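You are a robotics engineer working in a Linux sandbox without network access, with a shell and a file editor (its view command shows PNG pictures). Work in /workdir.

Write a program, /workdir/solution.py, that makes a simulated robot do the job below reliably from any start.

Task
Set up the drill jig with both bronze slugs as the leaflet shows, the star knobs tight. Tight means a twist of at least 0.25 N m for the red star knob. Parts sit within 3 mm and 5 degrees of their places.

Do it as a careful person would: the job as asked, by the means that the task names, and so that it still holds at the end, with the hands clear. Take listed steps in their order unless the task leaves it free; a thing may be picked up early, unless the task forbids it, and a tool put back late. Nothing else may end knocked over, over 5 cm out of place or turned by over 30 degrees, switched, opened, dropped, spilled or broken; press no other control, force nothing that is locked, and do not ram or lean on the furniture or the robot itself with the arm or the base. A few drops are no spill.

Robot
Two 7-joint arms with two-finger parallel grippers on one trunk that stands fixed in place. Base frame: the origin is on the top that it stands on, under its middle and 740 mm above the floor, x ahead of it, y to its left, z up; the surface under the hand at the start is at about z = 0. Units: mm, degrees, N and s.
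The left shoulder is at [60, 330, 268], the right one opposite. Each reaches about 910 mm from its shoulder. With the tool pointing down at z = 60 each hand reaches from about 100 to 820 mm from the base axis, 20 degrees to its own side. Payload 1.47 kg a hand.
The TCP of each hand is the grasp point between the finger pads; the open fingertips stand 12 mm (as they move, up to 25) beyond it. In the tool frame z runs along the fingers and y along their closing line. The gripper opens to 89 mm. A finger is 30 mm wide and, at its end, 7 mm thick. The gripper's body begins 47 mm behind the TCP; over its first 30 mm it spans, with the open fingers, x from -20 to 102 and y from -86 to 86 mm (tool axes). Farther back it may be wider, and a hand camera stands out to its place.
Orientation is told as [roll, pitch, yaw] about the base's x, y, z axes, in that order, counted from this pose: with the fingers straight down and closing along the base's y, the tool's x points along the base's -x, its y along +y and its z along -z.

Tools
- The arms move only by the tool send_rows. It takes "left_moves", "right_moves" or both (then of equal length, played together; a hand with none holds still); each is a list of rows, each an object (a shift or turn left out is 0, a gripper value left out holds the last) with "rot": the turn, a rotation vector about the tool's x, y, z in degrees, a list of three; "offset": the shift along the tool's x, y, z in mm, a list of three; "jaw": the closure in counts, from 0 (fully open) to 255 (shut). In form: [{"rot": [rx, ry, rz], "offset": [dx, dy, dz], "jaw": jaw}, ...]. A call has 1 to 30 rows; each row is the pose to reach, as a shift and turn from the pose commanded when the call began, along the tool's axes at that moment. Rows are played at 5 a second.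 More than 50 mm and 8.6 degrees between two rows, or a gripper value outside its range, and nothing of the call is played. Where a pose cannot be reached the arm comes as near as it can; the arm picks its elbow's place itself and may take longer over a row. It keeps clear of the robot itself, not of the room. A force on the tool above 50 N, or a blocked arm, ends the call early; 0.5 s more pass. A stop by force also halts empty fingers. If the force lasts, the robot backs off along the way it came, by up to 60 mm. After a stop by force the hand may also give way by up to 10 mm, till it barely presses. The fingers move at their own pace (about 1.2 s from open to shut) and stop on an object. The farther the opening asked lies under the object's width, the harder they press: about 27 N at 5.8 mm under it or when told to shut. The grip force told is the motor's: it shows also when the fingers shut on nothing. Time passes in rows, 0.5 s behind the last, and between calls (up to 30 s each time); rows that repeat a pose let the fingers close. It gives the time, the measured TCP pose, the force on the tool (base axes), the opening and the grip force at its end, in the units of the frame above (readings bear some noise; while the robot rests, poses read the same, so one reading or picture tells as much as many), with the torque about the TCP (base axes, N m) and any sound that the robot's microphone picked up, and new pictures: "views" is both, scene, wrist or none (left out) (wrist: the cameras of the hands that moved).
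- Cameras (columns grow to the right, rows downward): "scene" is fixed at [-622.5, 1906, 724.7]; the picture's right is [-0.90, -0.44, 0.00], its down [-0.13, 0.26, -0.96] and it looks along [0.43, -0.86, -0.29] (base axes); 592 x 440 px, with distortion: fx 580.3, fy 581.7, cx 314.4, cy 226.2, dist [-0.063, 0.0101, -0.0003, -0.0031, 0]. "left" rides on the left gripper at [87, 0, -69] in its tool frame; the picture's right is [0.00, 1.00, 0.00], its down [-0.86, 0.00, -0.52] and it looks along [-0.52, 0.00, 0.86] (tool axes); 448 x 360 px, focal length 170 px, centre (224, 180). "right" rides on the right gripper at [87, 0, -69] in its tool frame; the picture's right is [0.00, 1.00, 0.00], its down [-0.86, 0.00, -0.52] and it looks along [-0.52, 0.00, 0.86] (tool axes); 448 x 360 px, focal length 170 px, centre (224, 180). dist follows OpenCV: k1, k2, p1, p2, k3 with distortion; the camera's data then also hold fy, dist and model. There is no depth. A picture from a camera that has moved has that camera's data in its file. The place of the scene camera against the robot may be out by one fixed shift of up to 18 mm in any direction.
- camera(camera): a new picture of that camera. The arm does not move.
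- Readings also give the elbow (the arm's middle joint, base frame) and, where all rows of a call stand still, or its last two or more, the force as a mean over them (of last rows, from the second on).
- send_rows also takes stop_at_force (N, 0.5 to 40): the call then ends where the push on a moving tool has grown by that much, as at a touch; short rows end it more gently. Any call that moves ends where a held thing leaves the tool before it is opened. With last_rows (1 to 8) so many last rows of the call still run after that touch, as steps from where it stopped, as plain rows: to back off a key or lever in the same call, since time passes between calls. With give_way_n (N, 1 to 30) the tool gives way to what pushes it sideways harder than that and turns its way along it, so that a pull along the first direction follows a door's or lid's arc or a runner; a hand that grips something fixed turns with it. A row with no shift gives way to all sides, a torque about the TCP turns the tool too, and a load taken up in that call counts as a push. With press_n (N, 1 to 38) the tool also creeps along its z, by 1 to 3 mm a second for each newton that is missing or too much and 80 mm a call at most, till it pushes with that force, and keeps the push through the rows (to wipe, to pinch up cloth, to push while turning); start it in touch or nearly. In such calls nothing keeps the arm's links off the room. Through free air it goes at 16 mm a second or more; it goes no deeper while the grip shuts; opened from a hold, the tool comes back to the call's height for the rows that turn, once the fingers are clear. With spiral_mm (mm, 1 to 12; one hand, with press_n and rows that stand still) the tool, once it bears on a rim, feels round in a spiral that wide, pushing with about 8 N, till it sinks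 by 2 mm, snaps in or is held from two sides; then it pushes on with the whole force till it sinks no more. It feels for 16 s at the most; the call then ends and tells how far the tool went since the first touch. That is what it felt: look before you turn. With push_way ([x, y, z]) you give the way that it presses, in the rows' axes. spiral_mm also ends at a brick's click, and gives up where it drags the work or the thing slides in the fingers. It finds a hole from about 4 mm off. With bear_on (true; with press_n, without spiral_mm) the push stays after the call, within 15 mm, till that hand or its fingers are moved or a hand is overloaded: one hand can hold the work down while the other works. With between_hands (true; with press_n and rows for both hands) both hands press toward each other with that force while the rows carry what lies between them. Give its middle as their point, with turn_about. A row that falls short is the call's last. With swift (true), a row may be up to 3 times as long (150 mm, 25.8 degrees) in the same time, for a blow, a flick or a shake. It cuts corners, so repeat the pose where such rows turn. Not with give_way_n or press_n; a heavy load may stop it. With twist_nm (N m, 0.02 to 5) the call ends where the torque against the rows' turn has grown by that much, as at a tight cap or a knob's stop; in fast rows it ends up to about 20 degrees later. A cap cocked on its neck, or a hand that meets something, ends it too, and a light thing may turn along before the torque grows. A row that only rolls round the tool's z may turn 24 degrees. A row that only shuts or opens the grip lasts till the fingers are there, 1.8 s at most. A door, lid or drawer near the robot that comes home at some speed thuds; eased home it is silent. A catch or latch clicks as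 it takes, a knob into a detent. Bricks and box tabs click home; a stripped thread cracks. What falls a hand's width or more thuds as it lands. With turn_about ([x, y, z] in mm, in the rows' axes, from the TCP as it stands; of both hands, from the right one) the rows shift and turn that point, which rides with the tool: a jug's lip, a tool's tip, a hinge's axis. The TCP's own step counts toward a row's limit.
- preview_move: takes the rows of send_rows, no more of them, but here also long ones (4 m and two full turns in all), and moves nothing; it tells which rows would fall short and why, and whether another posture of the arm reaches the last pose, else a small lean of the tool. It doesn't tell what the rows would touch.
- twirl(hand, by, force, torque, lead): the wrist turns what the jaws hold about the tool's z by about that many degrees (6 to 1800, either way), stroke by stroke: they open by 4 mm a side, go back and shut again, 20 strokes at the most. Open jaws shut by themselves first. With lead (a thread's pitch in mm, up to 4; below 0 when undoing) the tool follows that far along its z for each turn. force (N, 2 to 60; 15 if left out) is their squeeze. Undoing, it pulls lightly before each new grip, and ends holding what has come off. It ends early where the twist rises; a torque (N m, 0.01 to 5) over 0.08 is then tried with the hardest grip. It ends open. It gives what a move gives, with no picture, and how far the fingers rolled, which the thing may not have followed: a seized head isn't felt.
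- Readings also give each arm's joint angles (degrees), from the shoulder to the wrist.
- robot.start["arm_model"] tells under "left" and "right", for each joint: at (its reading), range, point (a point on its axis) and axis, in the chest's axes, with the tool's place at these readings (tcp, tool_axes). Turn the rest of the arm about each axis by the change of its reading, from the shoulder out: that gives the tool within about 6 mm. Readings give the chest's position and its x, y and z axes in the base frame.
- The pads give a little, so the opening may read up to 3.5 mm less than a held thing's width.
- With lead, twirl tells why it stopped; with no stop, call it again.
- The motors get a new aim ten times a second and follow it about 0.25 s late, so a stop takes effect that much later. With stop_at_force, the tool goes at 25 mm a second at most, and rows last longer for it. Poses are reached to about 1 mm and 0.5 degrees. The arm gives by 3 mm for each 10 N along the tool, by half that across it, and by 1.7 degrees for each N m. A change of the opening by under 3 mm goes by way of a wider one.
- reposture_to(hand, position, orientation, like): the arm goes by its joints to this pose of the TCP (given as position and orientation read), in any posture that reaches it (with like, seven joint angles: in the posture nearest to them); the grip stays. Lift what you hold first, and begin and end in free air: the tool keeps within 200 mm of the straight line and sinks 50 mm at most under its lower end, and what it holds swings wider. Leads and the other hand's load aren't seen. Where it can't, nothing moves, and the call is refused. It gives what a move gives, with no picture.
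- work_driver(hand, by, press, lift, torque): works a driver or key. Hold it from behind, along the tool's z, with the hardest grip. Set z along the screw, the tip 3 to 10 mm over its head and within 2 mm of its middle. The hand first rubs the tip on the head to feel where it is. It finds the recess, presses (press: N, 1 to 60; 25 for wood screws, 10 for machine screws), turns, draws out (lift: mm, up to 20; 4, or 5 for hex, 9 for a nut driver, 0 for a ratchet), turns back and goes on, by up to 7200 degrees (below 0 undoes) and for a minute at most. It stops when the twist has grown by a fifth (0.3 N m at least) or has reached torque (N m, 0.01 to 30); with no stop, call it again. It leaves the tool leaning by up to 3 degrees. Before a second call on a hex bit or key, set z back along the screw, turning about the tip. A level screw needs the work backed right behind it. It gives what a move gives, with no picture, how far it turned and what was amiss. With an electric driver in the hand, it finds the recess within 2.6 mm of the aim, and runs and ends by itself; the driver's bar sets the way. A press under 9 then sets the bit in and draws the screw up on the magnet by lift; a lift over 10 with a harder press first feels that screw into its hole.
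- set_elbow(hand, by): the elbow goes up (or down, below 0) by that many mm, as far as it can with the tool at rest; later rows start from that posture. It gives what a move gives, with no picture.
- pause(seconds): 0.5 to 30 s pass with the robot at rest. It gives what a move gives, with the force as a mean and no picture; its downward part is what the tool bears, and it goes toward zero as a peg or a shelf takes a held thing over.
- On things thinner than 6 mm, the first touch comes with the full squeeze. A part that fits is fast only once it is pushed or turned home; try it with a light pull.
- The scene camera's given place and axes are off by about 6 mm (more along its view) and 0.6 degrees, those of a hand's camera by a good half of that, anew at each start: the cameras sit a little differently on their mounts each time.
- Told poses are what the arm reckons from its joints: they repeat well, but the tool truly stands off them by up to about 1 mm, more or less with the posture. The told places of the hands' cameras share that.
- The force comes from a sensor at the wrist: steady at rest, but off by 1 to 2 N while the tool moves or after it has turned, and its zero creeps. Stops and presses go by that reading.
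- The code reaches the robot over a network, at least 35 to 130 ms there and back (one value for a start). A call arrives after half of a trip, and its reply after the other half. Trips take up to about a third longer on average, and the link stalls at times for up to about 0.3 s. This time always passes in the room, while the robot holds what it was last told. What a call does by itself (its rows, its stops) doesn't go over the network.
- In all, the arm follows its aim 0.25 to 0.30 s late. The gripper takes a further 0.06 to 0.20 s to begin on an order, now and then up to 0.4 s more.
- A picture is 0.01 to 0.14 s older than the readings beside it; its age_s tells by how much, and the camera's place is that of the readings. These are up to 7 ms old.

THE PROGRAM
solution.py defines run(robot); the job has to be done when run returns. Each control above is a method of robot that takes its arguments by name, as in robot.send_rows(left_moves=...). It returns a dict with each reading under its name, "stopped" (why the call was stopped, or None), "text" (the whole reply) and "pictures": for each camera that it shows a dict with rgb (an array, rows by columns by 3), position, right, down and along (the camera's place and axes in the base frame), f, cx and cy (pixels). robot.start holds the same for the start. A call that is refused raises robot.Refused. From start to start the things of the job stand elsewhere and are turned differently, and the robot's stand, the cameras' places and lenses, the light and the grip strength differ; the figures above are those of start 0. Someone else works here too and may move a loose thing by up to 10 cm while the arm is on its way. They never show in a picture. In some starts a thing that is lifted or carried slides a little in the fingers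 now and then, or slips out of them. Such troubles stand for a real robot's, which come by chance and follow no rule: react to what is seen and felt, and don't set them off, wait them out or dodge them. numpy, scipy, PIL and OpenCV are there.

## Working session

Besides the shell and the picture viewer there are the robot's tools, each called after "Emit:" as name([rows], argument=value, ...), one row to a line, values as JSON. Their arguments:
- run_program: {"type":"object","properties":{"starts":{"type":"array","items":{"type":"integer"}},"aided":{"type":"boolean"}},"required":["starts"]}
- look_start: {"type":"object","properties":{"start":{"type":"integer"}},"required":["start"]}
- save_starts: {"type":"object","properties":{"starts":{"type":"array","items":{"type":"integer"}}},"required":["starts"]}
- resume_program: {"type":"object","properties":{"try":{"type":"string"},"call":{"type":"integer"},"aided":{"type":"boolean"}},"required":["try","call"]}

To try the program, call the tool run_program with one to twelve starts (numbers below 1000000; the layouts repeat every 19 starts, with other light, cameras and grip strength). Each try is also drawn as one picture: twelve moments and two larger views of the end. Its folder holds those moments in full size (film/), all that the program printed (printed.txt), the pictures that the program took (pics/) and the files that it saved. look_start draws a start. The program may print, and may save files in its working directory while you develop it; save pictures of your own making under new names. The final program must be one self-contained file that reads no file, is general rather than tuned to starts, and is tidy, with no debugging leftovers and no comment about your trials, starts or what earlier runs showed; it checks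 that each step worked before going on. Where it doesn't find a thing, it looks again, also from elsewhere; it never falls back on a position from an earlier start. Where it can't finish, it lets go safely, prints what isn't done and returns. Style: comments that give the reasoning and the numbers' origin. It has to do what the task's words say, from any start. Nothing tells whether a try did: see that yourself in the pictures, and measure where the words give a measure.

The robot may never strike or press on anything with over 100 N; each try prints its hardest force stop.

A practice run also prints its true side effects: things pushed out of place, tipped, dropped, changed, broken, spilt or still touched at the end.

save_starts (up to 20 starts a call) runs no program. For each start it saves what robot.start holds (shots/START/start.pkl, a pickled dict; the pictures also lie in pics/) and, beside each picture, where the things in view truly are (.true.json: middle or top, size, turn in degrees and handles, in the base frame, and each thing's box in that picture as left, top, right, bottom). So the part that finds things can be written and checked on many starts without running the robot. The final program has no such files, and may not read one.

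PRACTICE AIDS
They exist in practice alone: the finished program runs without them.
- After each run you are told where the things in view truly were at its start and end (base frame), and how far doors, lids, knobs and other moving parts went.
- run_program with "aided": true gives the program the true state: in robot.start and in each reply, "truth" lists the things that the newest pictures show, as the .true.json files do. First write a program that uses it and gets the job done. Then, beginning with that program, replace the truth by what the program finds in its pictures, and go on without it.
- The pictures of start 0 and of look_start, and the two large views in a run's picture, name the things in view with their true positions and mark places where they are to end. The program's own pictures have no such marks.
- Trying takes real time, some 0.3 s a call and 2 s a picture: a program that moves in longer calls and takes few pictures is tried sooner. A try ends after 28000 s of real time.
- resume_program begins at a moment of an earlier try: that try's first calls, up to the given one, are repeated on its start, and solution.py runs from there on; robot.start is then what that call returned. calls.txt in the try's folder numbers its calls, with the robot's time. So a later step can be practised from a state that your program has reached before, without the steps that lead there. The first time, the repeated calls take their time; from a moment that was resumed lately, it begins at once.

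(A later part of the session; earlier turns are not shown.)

```bash
cd /workdir; grep -h TORQUE runs/022*/dev.txt | sed -E 's/np.float64//g; s/\], \[/ /g' | cut -c1-430 | head -8; grep -h "tight tips" runs/02[012]*/dev.txt | awk '{print $NF}' | tr '\n' ' '; grep -c Traceback runs/022*/dev.txt
```

```text
[463 1172s] TORQUE 50.0 [(-0.1, 0.27), (-0.5, 0.39), '|', (-0.6, 0.03), (-0.4, -0.15), (0.0, -0.26), (0.6, -0.36), (1.0, -0.31), (1.5, -0.29), (2.1, -0.41), (2.8, -0.29), (3.4, -0.35), (4.0, -0.31), (4.6, -0.35), (5.2, -0.29), (5.7, -0.22), (6.4, -0.33), '|']
[491 1222s] TORQUE -50.0 [(-0.1, 0.16), (-0.4, 0.36), '|', (-0.5, -0.06), (-0.3, -0.2), (0.1, -0.41), (0.6, -0.39), (1.1, -0.42), (1.7, -0.51), (2.2, -0.38), (3.1, -0.49), (3.6, -0.38), (4.0, -0.4), (4.9, -0.35), (5.4, -0.43), (5.9, -0.4), (6.5, -0.43), '|']
[488 1177s] TORQUE -50.0 [(-0.1, 0.26), (-0.4, 0.25), (-0.8, 0.47), '|', (-0.9, -0.03), (-0.7, -0.23), (-0.5, -0.25), (0.1, -0.38), (0.6, -0.36), (1.2, -0.31), (1.8, -0.41), (2.4, -0.4), (3.1, -0.39), (3.6, -0.37), (4.2, -0.35), (4.8, -0.35), (5.4, -0.35), (5.9, -0.35), '|']
[516 1224s] TORQUE 50.0 [(-0.1, 0.21), (-0.5, 0.34), '|', (-0.6, 0.02), (-0.4, -0.2), (0.1, -0.38), (0.6, -0.38), (1.0, -0.37), (1.5, -0.37), (2.2, -0.4), (2.7, -0.33), (3.3, -0.35), (3.8, -0.37), (4.8, -0.38), (5.3, -0.37), (5.8, -0.31), (6.4, -0.3), '|']
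[1035 1914s] TORQUE 50.0 [(-0.1, 0.22), (-0.4, 0.37), '|', (-0.5, -0.08), (-0.3, -0.2), (0.2, -0.34), (0.7, -0.34), (1.1, -0.4), (1.6, -0.35), (2.1, -0.35), (2.7, -0.4), (3.3, -0.4), (4.3, -0.37), (4.7, -0.37), (5.2, -0.34), (5.8, -0.38), (6.5, -0.36), '|']
[488 1214s] TORQUE 50.0 [(-0.1, 0.33), '|', (-0.1, 0.08), (0.0, -0.18), (0.5, -0.28), (0.9, -0.26), (1.4, -0.36), (2.4, -0.29), (2.8, -0.34), (3.3, -0.33), (4.2, -0.36), (4.7, -0.36), (5.1, -0.31), (5.7, -0.33), (6.4, -0.36), (7.0, -0.28), '|']
[516 1262s] TORQUE -50.0 [(-0.1, 0.27), (-0.5, 0.34), '|', (-0.6, -0.03), (-0.4, -0.15), (0.1, -0.36), (0.5, -0.36), (1.0, -0.36), (1.5, -0.35), (2.5, -0.3), (3.0, -0.32), (3.5, -0.33), (4.1, -0.38), (4.6, -0.34), (5.2, -0.34), (6.0, -0.32), (6.5, -0.29), '|']
[460 1118s] TORQUE -50.0 [(-0.1, 0.21), (-0.4, 0.37), '|', (-0.5, -0.02), (-0.3, -0.18), (0.2, -0.29), (0.7, -0.31), (1.4, -0.39), (1.9, -0.36), (2.6, -0.42), (3.1, -0.37), (3.8, -0.41), (4.3, -0.32), (4.9, -0.33), (5.7, -0.33), (6.2, -0.32), (6.7, -0.3), '|']
93.9 91.2 96.3 90.7 90.7 94.3 93.8 93.3 93.1 93.2 93.6 94.1 95.6 91.9 92.2 95.1 92.7 93.5 93.6 93.7 93.5 92.6 94.0 94.3 92.3 92.9 93.5 90.2 94.4 94.2 91.7 93.0 92.7 runs/022_start43/dev.txt:0
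runs/022_start44/dev.txt:0
runs/022_start52/dev.txt:0
runs/022_start54/dev.txt:0
runs/022_start55/dev.txt:0
runs/022_start56/dev.txt:0
runs/022_start79/dev.txt:0
runs/022_start86/dev.txt:0
```

```bash
cd /workdir; ls; wc -l src/*.py; cat dev/build.sh
```

```text
dev
pics
runs
shots
solution.py
src
start0
v
  109 src/10_head.py
  204 src/20_shapes.py
  292 src/30_view.py
  127 src/40_find.py
   71 src/45_check.py
  144 src/50_bench.py
  302 src/60_arm.py
  277 src/70_plan.py
  390 src/80_job.py
 1916 total
cd /workdir; cat src/*.py > solution.py; [ "$1" = final ] || cat dev/hook.py >> solution.py; python3 -m py_compile solution.py && rm -rf __pycache__ && wc -l solution.py
```

```bash
cd /workdir; cat src/80_job.py
```

```text
# ---------------------------------------------------------------------------- the job

TORQUE = 0.4                            # N m, well over the 0.25 that count as tight
CERTAIN = 0.62                          # only a part in its very place fits this well; one beside it scores up to 0.55
# The least that a part scores in its place, even in a soft picture. An empty place scores next to
# nothing, except for a ring's pocket (up to 0.36), whose rim looks much like the ring.
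AT_HOME = dict.fromkeys(STEPS, 0.36) | {PILLAR: 0.27, RING: 0.48}
ATTEMPTS = 30                           # for each step of the leaflet, relays and searches included
# The rows of a survey, each the tool's x and yaw. A part that one survey misses gets other views in the next.
SURVEYS = [((-170, 90), (40, -90)), ((-280, -90), (-90, -90), (70, 90)), ((-230, 60), (-30, 120), (60, -130))]


class Job:
    def __init__(self, robot):
        self.robot = robot
        self.arms = [Arm(robot, side) for side in SIDES]
        self.shoulders = {arm.side: arm.shoulder for arm in self.arms}
        self.workers = []               # the calibrated arms, the one that is at work first
        self.bench = None
        self.surveys = itertools.cycle(SURVEYS)
        self.doubts = []                # (shape, point) where a close look did not bear a part out

    def relief(self, arm):
        return self.bench.relief(arm.side, arm.load)

    def take_turn(self, arm):
        """Only one arm is over the bench at a time."""
        for other in self.arms:
            if other is not arm:
                other.park(self.relief(other))
        self.workers.sort(key=lambda worker: worker is not arm)

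    def views_from(self, arm, poses):
        """Pictures from as many of these poses as the arm can take."""
        self.take_turn(arm)
        arm.grip(OPEN)
        views, relief = [], self.relief(arm)
        for pose in poses:
            try:
                arm.travel(pose, relief)
                views.append(arm.look())
            except Trouble as trouble:
                print(f'A view was left out: {trouble}.')
        return views

    # ------------------------------------------------------------------------ finding things

    def locate_jig(self):
        jig = find_jig([arm.view() for arm in self.arms])
        unknown = Relief(np.full(Relief.CELLS.shape[:2], LEAFLET_TOP), [])
        for arm, bearing, roll in itertools.product(self.arms, (0, 40, -40), (120, -120, 0)):
            if jig is None:
                with contextlib.suppress(Trouble):
                    arm.travel(arm.downward(arm.shoulder + 350 * level(bearing), roll), unknown)
                    jig = find_jig([arm.look()])
        if jig is None:
            raise Trouble('the jig was not found')
        return jig

    def commission(self, arm):
        """Calibrates an arm and its camera on the jig."""
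        for turned, raised_by in ((0, 0), (20, 30), (-20, 15)):
            views = self.views_from(arm, [arm.downward((z + raised_by) * UP, roll + turned)
                                          for roll, z in ((-135, 130), (-45, 170), (45, 130), (135, 170))])
            jig, mount, support = calibrate(views, ORIGIN)
            if support > 0.45:
                arm.mount, arm.tint = mount, board_tint(views, jig)
                arm.set_frame(arm.frame @ jig)
                self.workers.insert(0, arm)
                return

    def survey(self, arm, team, rows):
        """This arm's share of the views along the board."""
        poses = []
        for k, (x, yaw) in enumerate(rows):
            for y in np.arange(-420., 421, 105)[::(-1) ** k] + np.copysign(30, yaw):
                point = np.array([x, y, 150.])
                if arm is min(team, key=lambda each: np.linalg.norm(point - each.shoulder)):
                    spoke = (point - arm.shoulder) * [1, 1, 0]
                    point += unit(spoke) * max(0, 260 - np.linalg.norm(spoke))      # the elbow folds no tighter
                    poses.append(Pose(point, turn(yaw * UP) @ TOOL_DOWN))
        return self.views_from(arm, poses)

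    def get_ready(self):
        jig = self.locate_jig()
        self.bench = Bench(jig, self.shoulders)
        for arm in self.arms:
            arm.set_frame(jig)
        team, rows, views = [arm for arm in self.arms if np.linalg.norm(arm.shoulder) < 640], next(self.surveys), []
        for arm in team:
            self.commission(arm)
            views += self.survey(arm, team, rows) if arm in self.workers else []
        if not self.workers:
            raise Trouble('no camera could be calibrated on the jig')
        self.bench = Bench(self.workers[0].frame, self.shoulders)
        for shape in STEPS:
            self.enter(find_parts(shape, views, *SURVEYED, self.bench), 0.25)

    def trust(self, shape, point):
        return 0.75 ** sum(other is shape and np.linalg.norm((at - point)[:2]) < 15 for other, at in self.doubts)

    def enter(self, fits, needed):
        """Enters the surest new parts among these fits, up to the kit's two of a kind."""
        before = len(self.bench.parts)
        for sureness, fit in sorted(((fit.sureness * self.trust(fit.shape, fit.pose.p), fit) for fit in fits),
                                    key=lambda each: -each[0]):
            lacking = sum(part.shape is fit.shape for part in self.bench.parts) < len(STATIONS)
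            if lacking and sureness >= needed and not self.bench.knows(fit):
                self.bench.parts.append(Part(fit.shape, fit.pose, sureness))
        return len(self.bench.parts) > before

    def search(self, shape):
        rows = next(self.surveys)
        views = [view for arm in list(self.workers) for view in self.survey(arm, self.workers, rows)]
        # Colour can't tell a pale part from the jig's base, so there each spot is tried.
        hints = raster(np.arange(-55., 56, 22), np.arange(-88., 89, 22), 0).reshape(-1, 3)
        fits = find_parts(shape, views, *SEARCHED, self.bench, hints if shape.material == 'pale' else (), 40)
        for station in self.bench.free_stations(shape, UP):
            home = home_of(shape, station)
            fits.append(fit_at_home(shape, home, nearest_views(views, home.p, 3), self.bench.built()))
        if not self.enter(fits, 0.18):
            raise Trouble(f'no loose {shape.name} was seen')

    def views_of(self, arm, point, height=0):
        return self.views_from(arm, viewpoints(arm, point, self.relief(arm), height))

    def inspect(self, arm, part):
        """Measures a part from close by. If it has gone, looks round for it and raises Trouble."""
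        shape, point = part.shape, part.pose.p
        views = self.views_of(arm, point)
        for other in self.workers[1:]:
            views = views or self.views_of(other, point)
        self.bench.parts.remove(part)
        # True parts score at least this from close by, and the slim, pale pillars least.
        needed = (0.33 if shape is PILLAR else 0.43) * self.trust(shape, point)
        fits = [fit for fit in find_parts(shape, views, point - 40, point + 40, self.bench, [point])
                if fit.sureness > needed and np.linalg.norm((fit.pose.p - point)[:2]) < 30
                and not self.bench.knows(fit)]
        for station in self.bench.free_stations(shape, point):
            if np.linalg.norm((home_of(shape, station).p - point)[:2]) < 45:
                fit = fit_at_home(shape, home_of(shape, station), views, self.bench.built())
                if fit.sureness > AT_HOME[shape] and not (fits and clearly_better(fits[0], fit)):
                    fits.insert(0, fit)
        if fits:
            part.put(fits[0].pose)
            self.bench.parts.append(part)
            return
        self.doubts.append((shape, point))
        # Someone may have moved it by up to 10 cm, and a part that fell may have rolled.
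        for higher in (None, 90):
            views += self.views_of(self.workers[0], point, higher) if higher else []
            if self.enter(find_parts(shape, views, point - 170, point + 170, self.bench), 0.4):
                break
        raise Trouble(f'the {shape.name} is not seen where it was')

    # ------------------------------------------------------------------------ handling parts

    def grasp(self, part, plan):
        arm = plan.arm
        self.take_turn(arm)
        arm.grip(plan.opening)
        arm.travel(plan.before, self.relief(arm))
        if arm.line(plan.before, plan.pick, touch=TOUCH) and np.linalg.norm(arm.pose.p - plan.pick.p) > 2.5:
            if part.setbacks:
                arm.missed.append(plan.pick)
            raise Trouble(f'the fingers met something on their way to the {part.shape.name}')
        arm.grip(0)
        # The pads give by up to 3.5 mm; a knob that is caught across its lobes is 4 mm wider.
        if not plan.narrowest - 4 < arm.width < plan.width + 5:
            width = arm.width
            arm.grip(plan.opening)
            raise Trouble(f'the fingers shut at {width:.0f} mm instead of on the {part.shape.name}')
        arm.load, arm.held, arm.held_width = part, plan.pick.inverse() @ part.pose, arm.width

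    def lift(self, plan):
        # The heaviest part weighs 2 N; whatever holds back harder is not loose.
        if plan.arm.line(plan.before, touch=3 * TOUCH):
            plan.arm.line(plan.pick)
            plan.arm.release(plan.opening)
            raise Trouble('the part does not come free')

    def let_go(self, arm, pose):
        """Lowers the held part until it bears on something, near the tool pose given, and leaves it."""
        part = arm.load
        if not arm.line(pose.shifted(8 * UP), touch=TOUCH):
            arm.line(pose.shifted(-UP), touch=TOUCH, pace=2)
        part.put(on_ground(part.shape, arm.pose @ arm.held))
        arm.release(arm.width + 14)
        arm.line(approach(arm.pose))
        arm.rise(self.relief(arm))

    def put_down(self, arm, pose):
        arm.travel(pose, self.relief(arm))
        self.let_go(arm, pose)

    def feel_in(self, arm, seat):
        """Lowers the held part onto its seat by touch; returns how much too high it ends."""
        shape, goal = arm.load.shape, seat @ arm.held.inverse()
        entry = ENTRY[shape] + home_of(shape, 0).p[2] - seat.p[2]
        arm.line(goal.at_height(arm.pose.p[2]))
        touched = arm.line(goal.shifted((entry + 5) * UP), touch=TOUCH)
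        for spirals_left in (2, 1, 0):
            if not touched:
                arm.line(goal.shifted(-1.5 * UP), touch=TOUCH, pace=2)
            high = (arm.pose @ arm.held).p[2] - seat.p[2]
            if high < 2 or high > entry + 12 or not spirals_left:
                return high
            arm.rows([STILL] * 3, press_n=10, spiral_mm=4, push_way=(-UP @ arm.pose.R).tolist())
            goal, touched = arm.pose.at_height(goal.p[2]), False

    def insert(self, arm, station):
        shape, relief = arm.load.shape, self.relief(arm)
        on_thread = THREAD_START * (shape is KNOB) * UP
        merit, seat = seat_for(arm, shape, home_of(shape, station), arm.held.inverse(), relief, arm.joints[6])
        if merit == -np.inf:
            raise Trouble(f'the hand has no room to set the {shape.name}')
        arm.travel(seat @ arm.held.inverse(), relief)
        for attempt in range(3):
            view = arm.look()
            fit = fit_in_hand(shape, arm.held, arm.view(in_hand=True))
            if fit.support > 0.3:
                arm.held = fit.pose
            if angle_between(arm.held.axis, -UP) > 12:
                raise Trouble(f'the {shape.name} has swung in the fingers')
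            home = sight_home(shape, station, view, arm.mount, self.bench)
            high = self.feel_in(arm, Pose(home.p + on_thread, home.R @ seat.R))
            # A part that is well inside its hole may only have slid in the fingers; the picture will tell.
            if high < 2 or (attempt and high < min(ENTRY[shape] - on_thread[2] - 4, 8)):
                return
            arm.rise(relief)
        raise Trouble(f'the {shape.name} does not go in')

    def tighten(self, arm):
        """Screws the gripped knob down until it resists with the set torque."""
        arm.load = None
        # The hand follows the thread; the fingertips have to stay above the drill guide's head.
        floor = STEPS[GUIDE][1] + GUIDE.height / 2 + 3.5
        while arm.pose.p[2] - tip_reach(arm.held_width) > floor:
            before = arm.pose.p[2]
            stopped = arm.call('twirl', hand=arm.side, by=1800, force=15, torque=TORQUE, lead=PITCH)
            if stopped and 'rose to the torque' in stopped:
                return
            if arm.pose.p[2] > before - 0.5:
                break
        raise Trouble('the star knob is not tight yet')

    def book(self, part, station, views):
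        """Books a part as set if these views show it at home for certain, or else a closer look does."""
        home, part.station = home_of(part.shape, station), None
        fit = fit_at_home(part.shape, home, views, self.bench.built())
        part.put(fit.pose)
        if fit.sureness < CERTAIN or self.bench.station_of(part) is None:
            part.put(home)
            self.inspect(self.workers[0], part)
        part.station = self.bench.station_of(part)
        if part.station is None:
            raise Trouble(f'the {part.shape.name} does not sit right')

    def make_room(self, part):
        """Moves a neighbour away from a part that the fingers can't get at."""
        distance = {other: np.linalg.norm(other.pose.p - part.pose.p) for other in self.bench.parts
                    if other is not part and other.station is None}
        for other in sorted(distance, key=distance.get):
            in_the_way = distance[other] < part.shape.reach + other.shape.reach + 25
            if in_the_way and (plan := best_plan(self.workers, other, None, self.bench)):
                self.inspect(plan.arm, other)
                plan = best_plan(self.workers, other, None, self.bench) or plan
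                self.grasp(other, plan)
                self.lift(plan)
                return self.put_down(plan.arm, plan.aside)
        # Next time every way is tried again, even those that pass close by a column.
        self.bench.map_obstacles(BARE_COLUMN_RADIUS)
        for arm in self.workers:
            arm.missed.clear()
        if part.setbacks > 1:           # perhaps it is no part at all; a search will tell
            self.bench.parts.remove(part)
            self.doubts.append((part.shape, part.pose.p))
        raise Trouble(f'the fingers can\'t get at the {part.shape.name}')

    def advance(self, part):
        """Takes a loose part home, or a step nearer to that."""
        shape = part.shape
        station = self.bench.free_stations(shape, part.pose.p)[0]
        plan = best_plan(self.workers, part, home_of(shape, station), self.bench)
        nearest = min(self.workers, key=lambda arm: np.linalg.norm(arm.shoulder - part.pose.p))
        self.inspect(plan.arm if plan else nearest, part)
        seated = self.bench.station_of(part, ENTRY[KNOB] - 2 if shape is KNOB else 0)
        if seated is not None and shape is not KNOB:
            part.station = seated
            return
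        station = self.bench.free_stations(shape, part.pose.p)[0]
        plan = best_plan(self.workers, part, home_of(shape, station), self.bench)
        if plan is None:
            return self.make_room(part)
        arm = plan.arm
        self.grasp(part, plan)
        if seated is None:
            self.lift(plan)
            if plan.aside:
                return self.put_down(arm, plan.aside)
            self.insert(arm, station)
        moved_in_hand = np.abs((plan.pick.inverse() @ part.pose).step_to(arm.held)[:5]).max() > 3
        part.put(arm.pose @ arm.held)
        if shape is not KNOB:
            arm.release(arm.width + 10)
        elif moved_in_hand:
            # Turned in a crooked grip it could cross its thread. It rests on the stud and gets a new grip.
            arm.release(arm.width + 10)
            return arm.rise(self.relief(arm))
        else:
            self.tighten(arm)
        part.put(home_of(shape, station))
        arm.rise(self.relief(arm))
        arm.grip(OPEN)
        self.book(part, station, [arm.look()])

    def recover(self):
        """Frees the hands after a setback: what they hold goes onto the bench, and they go up."""
        for arm, last_resort in itertools.product(self.workers, (False, False, True)):
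            with contextlib.suppress(Trouble):
                if arm.load and last_resort:
                    self.let_go(arm, on_ground(arm.load.shape, arm.pose @ arm.held) @ arm.held.inverse())
                elif arm.load:
                    arm.rise(self.relief(arm))
                    if pose := spot_for(arm, arm.load, arm.held.inverse(), arm.width, ORIGIN, 0, self.relief(arm))[1]:
                        self.put_down(arm, pose)
        for arm in self.workers:
            with contextlib.suppress(Trouble):
                arm.rise(self.relief(arm))

    def review(self):
        """A mishap may have knocked other parts out; those no longer seen at home count as loose."""
        parts = [part for part in self.bench.exposed() if part.shape is not KNOB]
        views = self.views_of(self.workers[0], 60 * UP, 10) if parts else []
        for part in parts if views else ():
            try:
                self.book(part, part.station, views)
            except Trouble as trouble:
                print(f'Setback: {trouble}.')

    def next_shape(self):
        return next((shape for shape in STEPS if len(self.bench.placed(shape)) < len(STATIONS)), None)

    def assemble(self):
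        attempts = dict.fromkeys(STEPS, ATTEMPTS)
        while shape := self.next_shape():
            part = next(iter(self.bench.loose(shape)), None)
            attempts[shape] -= 1 if part else 3             # a whole survey is worth three attempts
            if attempts[shape] < 0:
                raise Trouble(f'a {shape.name} could not be set')
            try:
                self.advance(part) if part else self.search(shape)
                if part and part.station is not None:
                    print(f'The {shape.name} at the {"left" if part.station > 0 else "right"} station is set.')
                if not self.next_shape():
                    self.review()
            except MISHAPS as trouble:
                print(f'Setback: {trouble}.')
                at_jig = part and np.linalg.norm(self.workers[0].pose.p[:2]) < 150 and part in self.bench.parts
                if part:
                    part.setbacks += 1
                self.recover()
                if at_jig:
                    with contextlib.suppress(Trouble):
                        self.review()

    def finish(self):
        if self.bench:
            self.recover()
            for arm in self.arms:
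                with contextlib.suppress(Trouble):
                    arm.park(self.relief(arm))
        lacking = {shape.name: len(STATIONS) - (len(self.bench.placed(shape)) if self.bench else 0) for shape in STEPS}
        if any(lacking.values()):
            print('Not done:', ', '.join(f'{count} x {name}' for name, count in lacking.items() if count))
        else:
            print('The jig is set up and both star knobs are tight.')


def run(robot):
    job = Job(robot)
    try:
        job.get_ready()
        job.assemble()
    except MISHAPS as trouble:
        print(f'Giving up: {trouble}.')
    finally:
        job.finish()
```

```bash
cd /workdir; cat src/10_head.py src/20_shapes.py src/50_bench.py
```

```text
"""Sets up the drill jig as its leaflet shows.

The leaflet's steps: rest pillars and seat rings, slugs, leaves, drill guides, washers, star knobs.
The program finds the jig, calibrates the hand cameras on it and surveys the bench. For each part
it then looks closely, stands the part up if it has tipped over, picks it, checks it in the hand,
feels it into its place and checks it there. Units are mm, degrees and N.
"""
import contextlib
import functools
import itertools

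import cv2
import numpy as np
from scipy import ndimage
from scipy.spatial.transform import Rotation

UP = np.array([0., 0., 1.])
TOOL_DOWN = np.diag([-1., 1., -1.])     # the tool's axes at orientation [0, 0, 0]
SIDES = ('left', 'right')


# ---------------------------------------------------------------------------- poses

def turn(vector):
    """Rotation matrix of a rotation vector in degrees."""
    return Rotation.from_rotvec(vector, degrees=True).as_matrix()


def turn_of(R):
    return Rotation.from_matrix(R).as_rotvec(degrees=True)


def tool_axes(orientation):
    return Rotation.from_euler('xyz', orientation, degrees=True).as_matrix() @ TOOL_DOWN


def orientation_of(R):
    return Rotation.from_matrix(R @ TOOL_DOWN).as_euler('xyz', degrees=True)


def unit(v):
    return v / (np.linalg.norm(v, axis=-1, keepdims=True) + 1e-12)


def angle_between(a, b):
    return np.degrees(np.arccos(np.clip(unit(a) @ unit(b), -1, 1)))


def heading(v):
    return np.degrees(np.arctan2(v[..., 1], v[..., 0]))


def level(degrees):
    """The level unit vector with this heading."""
    return np.array([np.cos(np.radians(degrees)), np.sin(np.radians(degrees)), 0.])


class Pose:
    """A position p and axes R (as columns)."""

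    def __init__(self, p, R=np.eye(3)):
        self.p, self.R = np.array(p, float), np.array(R, float)

    def __matmul__(self, other):
        return Pose(self.outer(other.p), self.R @ other.R)

    def inverse(self):
        return Pose(-self.p @ self.R, self.R.T)

    def outer(self, points):
        return np.asarray(points) @ self.R.T + self.p

    def inner(self, points):
        return (np.asarray(points) - self.p) @ self.R

    def shifted(self, by):
        return Pose(self.p + by, self.R)

    def at_height(self, z):
        return Pose([self.p[0], self.p[1], z], self.R)

    def flattened(self):
        return Pose([*self.p[:2], 0], turn(heading(self.R[:, 0]) * UP))

    def nudged(self, step):
        """Shifted by step[:3] and turned about its own origin by step[3:]."""
        return Pose(self.p + step[:3], turn(step[3:]) @ self.R)

    def step_to(self, other):
        return np.concatenate([other.p - self.p, turn_of(other.R @ self.R.T)])

    @property
    def axis(self):
        return self.R[:, 2]

    @property
    def tilt(self):
        return angle_between(self.axis, UP)


ORIGIN = Pose([0, 0, 0])


class Trouble(Exception):
    """A step did not go as planned; the job looks again and tries anew."""


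# A picture that shows nothing of use can make a fit degenerate; that too calls for another look.
MISHAPS = Trouble, ValueError, IndexError, cv2.error


# ---------------------------------------------------------------------------- shapes

def circle(radius, x=0., y=0.):
    """Points about 2 mm apart, counter-clockwise."""
    a = np.linspace(0, 2 * np.pi, max(16, int(np.pi * radius)), endpoint=False)
    return np.stack([x + radius * np.cos(a), y + radius * np.sin(a)], 1)


def rectangle(half_x, half_y, x=0., y=0., corner=0.5):
    a = np.radians(np.arange(0, 360, 0.5) + 0.25)
    way = np.stack([np.cos(a), np.sin(a)], 1)
    rim = np.sign(way) * [half_x - corner, half_y - corner] + corner * way
    rim = np.vstack([rim, rim[:1]])
    run = np.concatenate([[0], np.cumsum(np.linalg.norm(np.diff(rim, axis=0), axis=1))])
    at = np.linspace(0, run[-1], int(run[-1] / 2), endpoint=False)
    return np.stack([x + np.interp(at, run, rim[:, 0]), y + np.interp(at, run, rim[:, 1])], 1)


def star(tip, notch):
    a = np.radians(np.arange(0, 360, 5.))
    radius = (tip + notch) / 2 + (tip - notch) / 2 * np.cos(6 * a)
    return np.stack([radius * np.cos(a), radius * np.sin(a)], 1)


def raised(outline, z):
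    return np.column_stack([outline, np.full(len(outline), float(z))])


def raster(xs, ys, z):
    return np.stack(np.meshgrid(xs, ys, [float(z)], indexing='ij'), -1)[:, :, 0]


def rim_edges(outline, z):
    """An outline at height z as edge samples: rows of point and tangent."""
    tangent = unit(np.roll(outline, -1, 0) - np.roll(outline, 1, 0))
    return np.hstack([raised(outline, z), raised(tangent, 0)])


class Shape:
    """A stack of prisms, each (height, outline, [(x, radius) of its bores]), from the bottom up.

    The origin is half way up the axis.
    """

    def __init__(self, name, material, layers):
        self.name, self.material = name, material
        self.height = sum(layer[0] for layer in layers)
        levels = np.cumsum([0] + [layer[0] for layer in layers]) - self.height / 2
        self.layers = [(levels[i], levels[i + 1], outline, bores)
                       for i, (_, outline, bores) in enumerate(layers)]
        self.radius = max(np.linalg.norm(layer[1], axis=1).max() for layer in layers)
        widest = [layer for layer in self.layers if np.linalg.norm(layer[2], axis=1).max() > self.radius - 0.1]
        self.widest = np.array([widest[0][0], widest[-1][1]])       # the span that fingers grip
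        self.reach = np.hypot(self.radius, self.height / 2)
        rims = {}
        for low, high, outline, bores in self.layers:
            for z, rim in itertools.product((low, high), [outline] + [circle(r, x) for x, r in bores]):
                # A rim that two layers share lies in a smooth wall and shows no edge.
                if rims.pop((z, rim.tobytes()), None) is None:
                    rims[z, rim.tobytes()] = rim_edges(rim, z)
        self.rims = np.vstack(list(rims.values()))
        self.skin = np.vstack([raised(outline[::2], z) for low, high, outline, _ in self.layers
                               for z in np.linspace(low, high, 2 + int((high - low) / 6))])

    def contains(self, points, grow=0.):
        x, y, z = np.moveaxis(points, -1, 0)
        radius, bearing = np.hypot(x, y), np.arctan2(y, x)
        inside = np.zeros(x.shape, bool)
        for low, high, outline, bores in self.layers:
            wall = np.interp(bearing, np.arctan2(outline[:, 1], outline[:, 0]),
                             np.linalg.norm(outline, axis=1), period=2 * np.pi)
            here = (z >= low) & (z <= high) & (radius < wall + grow)
            for at, r in bores:
                here &= np.hypot(x - at, y) > r - grow
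            inside |= here
        return inside

    def hides(self, points, eye):
        """Which of these points the shape hides from the eye (all in the shape's frame)."""
        way = unit(eye - points)
        nearest = -np.sum(points * way, 1, keepdims=True)
        first = np.maximum(0.8, nearest - self.reach)
        steps = first + (nearest + self.reach - first).clip(0) * np.linspace(0, 1, 20) ** 1.6
        return self.contains(points[:, None] + steps[..., None] * way[:, None], -0.3).any(1)

    def edges(self, eye):
        """The rims, and the lines where walls curve out of sight, that show from the eye."""
        edges = [self.rims]
        for low, high, outline, _ in self.layers:
            side, ray = np.roll(outline, -1, 0) - outline, eye[:2] - outline
            facing = side[:, 1] * ray[:, 0] - side[:, 0] * ray[:, 1] > 0
            for x, y in outline[facing != np.roll(facing, 1)]:
                edges.append([[x, y, z, 0, 0, 1] for z in np.arange(low + 1.5, high - 0.9, 2)])
        edges = np.vstack(edges)
        return edges[~self.hides(edges[:, :3], eye)]

    def lowest(self, R):
        """How far the shape reaches below its origin when it is turned by R."""
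        return -(self.skin @ R[2]).min()


# The kit's sizes, measured in calibrated close-up pictures; chamfers make the radii a little small.
PILLAR = Shape('rest pillar', 'pale', [(11, circle(4.6), []), (36, circle(9), []), (15, circle(3.7), [])])
RING = Shape('seat ring', 'pale', [(12, circle(20.7), [(0, 4.5)]), (10, circle(20.7), [(0, 15.5)])])
SLUG = Shape('slug', 'bronze', [(36, circle(14.5), [])])
LEAF = Shape('jig leaf', 'blue', [(12, rectangle(55, 14, corner=4), [(-37, 6.9), (5, 3.9), (41, 3.9)])])
GUIDE = Shape('drill guide', 'black', [(10.4, circle(6.6), [(0, 5.5)]), (11.6, circle(10.5), [(0, 5.5)])])
WASHER = Shape('washer', 'brass', [(5, circle(11.8), [(0, 4.7)])])
KNOB = Shape('star knob', 'red', [(10.4, circle(8.5), [(0, 3.8)]), (12.6, star(18.6, 15.5), [(0, 3.8)])])
STUD = Shape('stud', 'pale', [(65, circle(4), [])])
BASE = Shape('jig base', 'pale', [(20, rectangle(65, 100, corner=3), [])])

# All work is planned in the jig's frame: on the bench under the middle of the jig's base, with x
# away from its yellow label. The base sits in corner stops on the kit board, so the board, its
# holders and the leaflet behind it have their places in that frame too.
BOARD_TOP, BASE_TOP, STUD_TOP = 8., 28., 93.
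STATIONS = (-50., 50.)                  # y of the two clamps
POCKET_X, STUD_X, HOLE_X, LABEL_X = -34., 8., 44., -53.5
LABEL_SIZE = np.array([15., 46.])
BASE_EDGES = np.vstack([rim_edges(outline, BASE_TOP) for outline in (
    [rectangle(65, 100, corner=3), rectangle(*LABEL_SIZE / 2, LABEL_X)]
    + [circle(21.8, POCKET_X, y) for y in STATIONS] + [circle(5.5, HOLE_X, y) for y in STATIONS]
    + [circle(4.9, x, y) for x in (-53, 53) for y in (-88, 88)])])
STUDS = [(STUD, Pose([STUD_X, y, STUD_TOP - STUD.height / 2])) for y in STATIONS]
PEGS = np.array([(-155., y, 15.) for y in (-175, 175)])     # the shoulders that washers are kept on
NESTS = np.array([(-90., y, 20.) for y in (-245, -175, 175, 245)])
HOLDERS = ([(rectangle(4, 23, x, y), 15.) for x in (-15, 55) for y in (-255, 255)]
           + [(circle(11.5, x, y), z) for x, y, z in NESTS] + [(circle(6, x, y), z + 6) for x, y, z in PEGS]
           + [(rectangle(14, 14, x, y), 18.) for x in (-59, 59) for y in (-94, 94)])
LEAFLET_X, LEAFLET_HALF, LEAFLET_TOP = 128., 214., 268.     # it leans back by 30 degrees

# The leaflet's steps in their order, with the x and the height of each part's middle when it is home.
STEPS = {PILLAR: (HOLE_X, 48.), RING: (POCKET_X, 27.), SLUG: (POCKET_X, 46.), LEAF: (STUD_X - 5, 70.),
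         GUIDE: (POCKET_X, 76.6), WASHER: (STUD_X, 78.5), KNOB: (STUD_X, 92.5)}
# How far above its home a part reaches the rim of its hole or the tip of the stud.
ENTRY = {PILLAR: 11., RING: 12., SLUG: 10., LEAF: 29., GUIDE: 10.4, WASHER: 17., KNOB: 12.}
HELD_DOWN_BY = {PILLAR: LEAF, RING: SLUG, SLUG: LEAF, LEAF: WASHER, WASHER: KNOB}
THREAD_START, PITCH = 7.5, 1.25         # a knob rests on the M8 thread this far above its home


def home_of(shape, station):
    return Pose([STEPS[shape][0], station, STEPS[shape][1]])


def is_home(shape, pose, station, above=0.):
    """Within the task's 3 mm and 5 degrees, less what a picture may be off."""
    x, y, z = pose.p - home_of(shape, station).p
    askew = abs(heading(pose.R[:, 0])) if shape is LEAF else 0
    return np.hypot(x, y) < 2.5 and -3 < z < 2.2 + above and max(pose.tilt, askew) < 4


def ground_height(points):
    """The height of the bench, the board or the jig's base under these points."""
    x, y = points[..., 0], points[..., 1]
    return np.select([(np.abs(x) < 65) & (np.abs(y) < 100), (np.abs(x + 40) < 160) & (np.abs(y) < 400)],
                     [BASE_TOP, BOARD_TOP], 0.)


def on_ground(shape, pose):
    return pose.at_height(ground_height(pose.p) + shape.lowest(pose.R))


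# ---------------------------------------------------------------------------- the gripper

BODY_BACK = 47.                         # from the TCP back to the gripper's body
FINGER_HALF = 15.
# A finger's thickness against the distance from its tip; the linkage flares out behind it.
FINGER_PROFILE = np.array([(0, 7.5), (16, 7.5), (18, 12), (38, 12), (44, 17), (62, 33), (73, 42)])
CAMERA_AT = np.array([87., 0., -69.])


def tip_reach(width):
    """How far the fingertips stand beyond the TCP: each finger swings on a 55 mm link."""
    return np.sqrt(55 ** 2 - (width / 2 - 9) ** 2) - 30


def jaw_for(width):
    return int(round(np.clip(255 * (1 - width / 89), 0, 255)))


def box_points(x, y, z, step):
    """Points on the faces of a box with these (low, high) spans."""
    axes = [np.linspace(*span, 2 + int((span[1] - span[0]) / step)) for span in (x, y, z)]
    points = np.stack(np.meshgrid(*axes), -1).reshape(-1, 3)
    return points[np.isclose(points[..., None], [x, y, z]).any((1, 2))]


def hand_points(narrow, wide):
    """The hand's skin in the tool's frame, for fingers that move between two openings."""
    tip, parts = tip_reach(narrow), []
    for (front, _), (back, thick) in zip(FINGER_PROFILE, FINGER_PROFILE[1:]):
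        finger = box_points((-FINGER_HALF, FINGER_HALF), (narrow / 2, wide / 2 + thick), (tip - back, tip - front),
                            5 if front == 0 else 9)
        parts += [finger, finger * [1, -1, 1]]
    # The body, the camera on its bracket, the box opposite it, the housing and the wrist, with 3 mm to spare.
    half = max(70, wide / 2 + 45)
    parts += [box_points((-23, 23), (-half, half), (-80, 3 - BODY_BACK), 9),
              box_points((23, 105), (-28, 28), (-130, 3 - BODY_BACK), 11),
              box_points((-57, -30), (-26, 26), (-118, -76), 12),
              box_points((-40, 40), (-58, 58), (-150, -80), 14)]
    parts += [raised(circle(46)[::8], z) for z in range(-290, -150, 25)]
    return np.vstack(parts)


# ---------------------------------------------------------------------------- the bench

SURVEYED = np.array([(-400., -415.), (230., 415.)])     # the kit board and the bench round it
SEARCHED = np.array([(-500., -540.), (270., 540.)])     # as far again as a part may be moved or roll
TALLEST_LOOSE = BOARD_TOP + PILLAR.height + 2           # what may stand anywhere, seen or not
TALL = 1000.
# An arm's column is 56 mm in radius, but the robot mostly keeps its hands some 15 mm off it.
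BARE_COLUMN_RADIUS, COLUMN_RADIUS = 56., 72.
COLLAR_RADIUS = 61.                                     # from 36 to 84 mm up a column is this wide
PARK_HEADING = {'left': 160., 'right': -160.}           # an idle arm points back, out of the way


def clear_of_collar(points):
    """The robot keeps its hands 23 mm off a column's collar; the points are told from the column's foot."""
    beyond = np.hypot(points[..., 0], points[..., 1]) - COLLAR_RADIUS, np.abs(points[..., 2] - 60) - 24
    return np.hypot(*np.maximum(beyond, 0)) > 23


def scenery_height(points):
    """The height of what stands round the kit board at these points; 0 where the bench is bare."""
    x, y = points[..., 0], points[..., 1]
    leaflet = np.minimum((x - LEAFLET_X) * np.tan(np.radians(60)), LEAFLET_TOP)
    return np.select([x > LEAFLET_X + 195,                              # the wall
                      (x > LEAFLET_X) & (np.abs(y) < LEAFLET_HALF),     # the leaflet that leans on it
                      (x > -25) & (y > 416),                            # a tub
                      (x > 60) & (y < -550),                            # another job's leaflet
                      (x > -200) & (y < -440)],                         # and its parcel
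                     [TALL, leaflet, 135, LEAFLET_TOP, 85], 0.)


class Part:
    """A part and where it was last seen; station is set once it is home."""

    def __init__(self, shape, pose, sureness):
        self.shape, self.sureness, self.station = shape, sureness, None
        self.setbacks = 0
        self.put(pose)

    def put(self, pose):
        either_way_up = self.shape in (SLUG, LEAF, WASHER)
        self.pose = pose @ Pose([0, 0, 0], turn([180, 0, 0])) if either_way_up and pose.axis[2] < 0 else pose


class Relief:
    """A map of heights. It has no overhangs, so a hand that is clear of it can leave straight up."""

    LOW, STEP = np.array([-800., -1200.]), 2.
    CELLS = raster(np.arange(LOW[0], 400, STEP), np.arange(LOW[1], 1200, STEP), 0)

    def __init__(self, heights, prisms):
        """prisms: (points whose hull is the footprint, height) to stand on the given heights."""
        canvas = np.zeros(self.CELLS.shape[:2], np.float32)
        for points, height in sorted(prisms, key=lambda prism: prism[1]):
            corners = np.int32(((points[:, 1::-1] - self.LOW[::-1]) / self.STEP).round())
            cv2.fillConvexPoly(canvas, cv2.convexHull(corners), float(height))
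        self.grown = {0: np.maximum(np.float32(heights), canvas)}

    def under(self, points, margin):
        """The greatest height within margin of each point."""
        if margin not in self.grown:
            size = 1 + 2 * int(margin / self.STEP)
            self.grown[margin] = cv2.dilate(self.grown[0], cv2.getStructuringElement(cv2.MORPH_ELLIPSE, (size, size)))
        cell = np.int32((points[..., :2] - self.LOW) / self.STEP + 0.5).clip(0, np.array(self.CELLS.shape[:2]) - 1)
        return self.grown[margin][cell[..., 0], cell[..., 1]]


class Bench:
    """What is known of the work area."""

    def __init__(self, jig, shoulders):
        """jig: its frame as seen from the robot's base; shoulders: by side, in the base frame."""
        self.parts, self.fixed, self.jig, self.shoulders = [], {}, jig, shoulders
        self.posts = jig.inner([ORIGIN.p, *shoulders.values()])
        self.map_obstacles(COLUMN_RADIUS)

    def map_obstacles(self, column_radius):
        heights = np.maximum(ground_height(Relief.CELLS), scenery_height(Relief.CELLS))
        # The robot itself: the camera mast's foot, clamp and leaning pole, each arm's column, and
        # the shoulder's housing, which juts out at right angles to the parked arm.
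        own = [(circle(54), 60), (rectangle(100, 32, -38), 125), (circle(30), 200), (rectangle(180, 35, -195), TALL)]
        own += [(circle(radius, *at[:2]), height) for at in self.shoulders.values()
                for radius, height in ((65, 20), (column_radius, TALL))]
        studs = [(stud.skin + at.p, STUD_TOP) for stud, at in STUDS]
        for side, idle in zip(SIDES, SIDES[::-1]):
            housing = self.shoulders[idle] + 75 * level(PARK_HEADING[idle] - np.copysign(90, PARK_HEADING[idle]))
            robot = [(self.jig.inner(raised(outline, 0)), height)
                     for outline, height in own + [(circle(55, *housing[:2]), TALL)]]
            self.fixed[side] = Relief(heights, HOLDERS + studs + robot)

    def relief(self, side, without=None):
        """Everything that stands in the way of the arm on this side."""
        prisms = []
        for part in self.parts:
            pose = part.pose if part.station is None else home_of(part.shape, part.station)
            for low, high, outline, _ in part.shape.layers if part is not without else ():
                points = pose.outer(np.vstack([raised(outline, low), raised(outline, high)]))
                prisms.append((points, points[:, 2].max()))
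        return Relief(self.fixed[side].grown[0], prisms)

    def loose(self, shape):
        return sorted((part for part in self.parts if part.shape is shape and part.station is None),
                      key=lambda part: (part.setbacks // 3, -part.sureness))

    def placed(self, shape):
        return {part.station: part for part in self.parts if part.shape is shape and part.station is not None}

    def built(self):
        """The shapes that stand on the jig, with their poses."""
        parts = [(part.shape, part.pose) for part in self.parts if part.station is not None]
        return [(BASE, Pose([0, 0, BASE_TOP - BASE.height / 2]))] + STUDS + parts

    def exposed(self):
        """The parts on the jig that no later part holds down."""
        return [part for part in self.parts if part.station is not None
                and part.station not in self.placed(HELD_DOWN_BY.get(part.shape))]

    def free_stations(self, shape, point):
        """The stations that still lack this shape, the nearest first."""
        return sorted(set(STATIONS) - set(self.placed(shape)), key=lambda y: abs(y - point[1]))

    def station_of(self, part, above=0.):
        """The free station at which the part is home, or at most so far above that; or None."""
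        return next((station for station in self.free_stations(part.shape, part.pose.p)
                     if is_home(part.shape, part.pose, station, above)), None)

    def ground(self, points):
        """The height of what a loose part would lie on at these points."""
        heights = ground_height(points)
        for leaf in self.placed(LEAF).values():
            heights[(np.abs(points - leaf.pose.p)[..., :2] < [55, 14]).all(-1)] = leaf.pose.p[2] + LEAF.height / 2
        return heights

    def taken(self, point):
        """Whether no loose part can be here."""
        # The mast's foot is 55 mm in radius, the columns' flanges 65.
        return scenery_height(point) > 0 or (np.linalg.norm((self.posts - point)[:, :2], axis=1) < [60, 70, 70]).any()

    def knows(self, fit):
        """Whether what was seen is one of the known parts."""
        return any(np.linalg.norm((part.pose.p - fit.pose.p)[:2]) < 18 if part.shape is fit.shape
                   else np.linalg.norm(part.pose.p - fit.pose.p) < 10 and part.sureness > fit.sureness
                   for part in self.parts)
```

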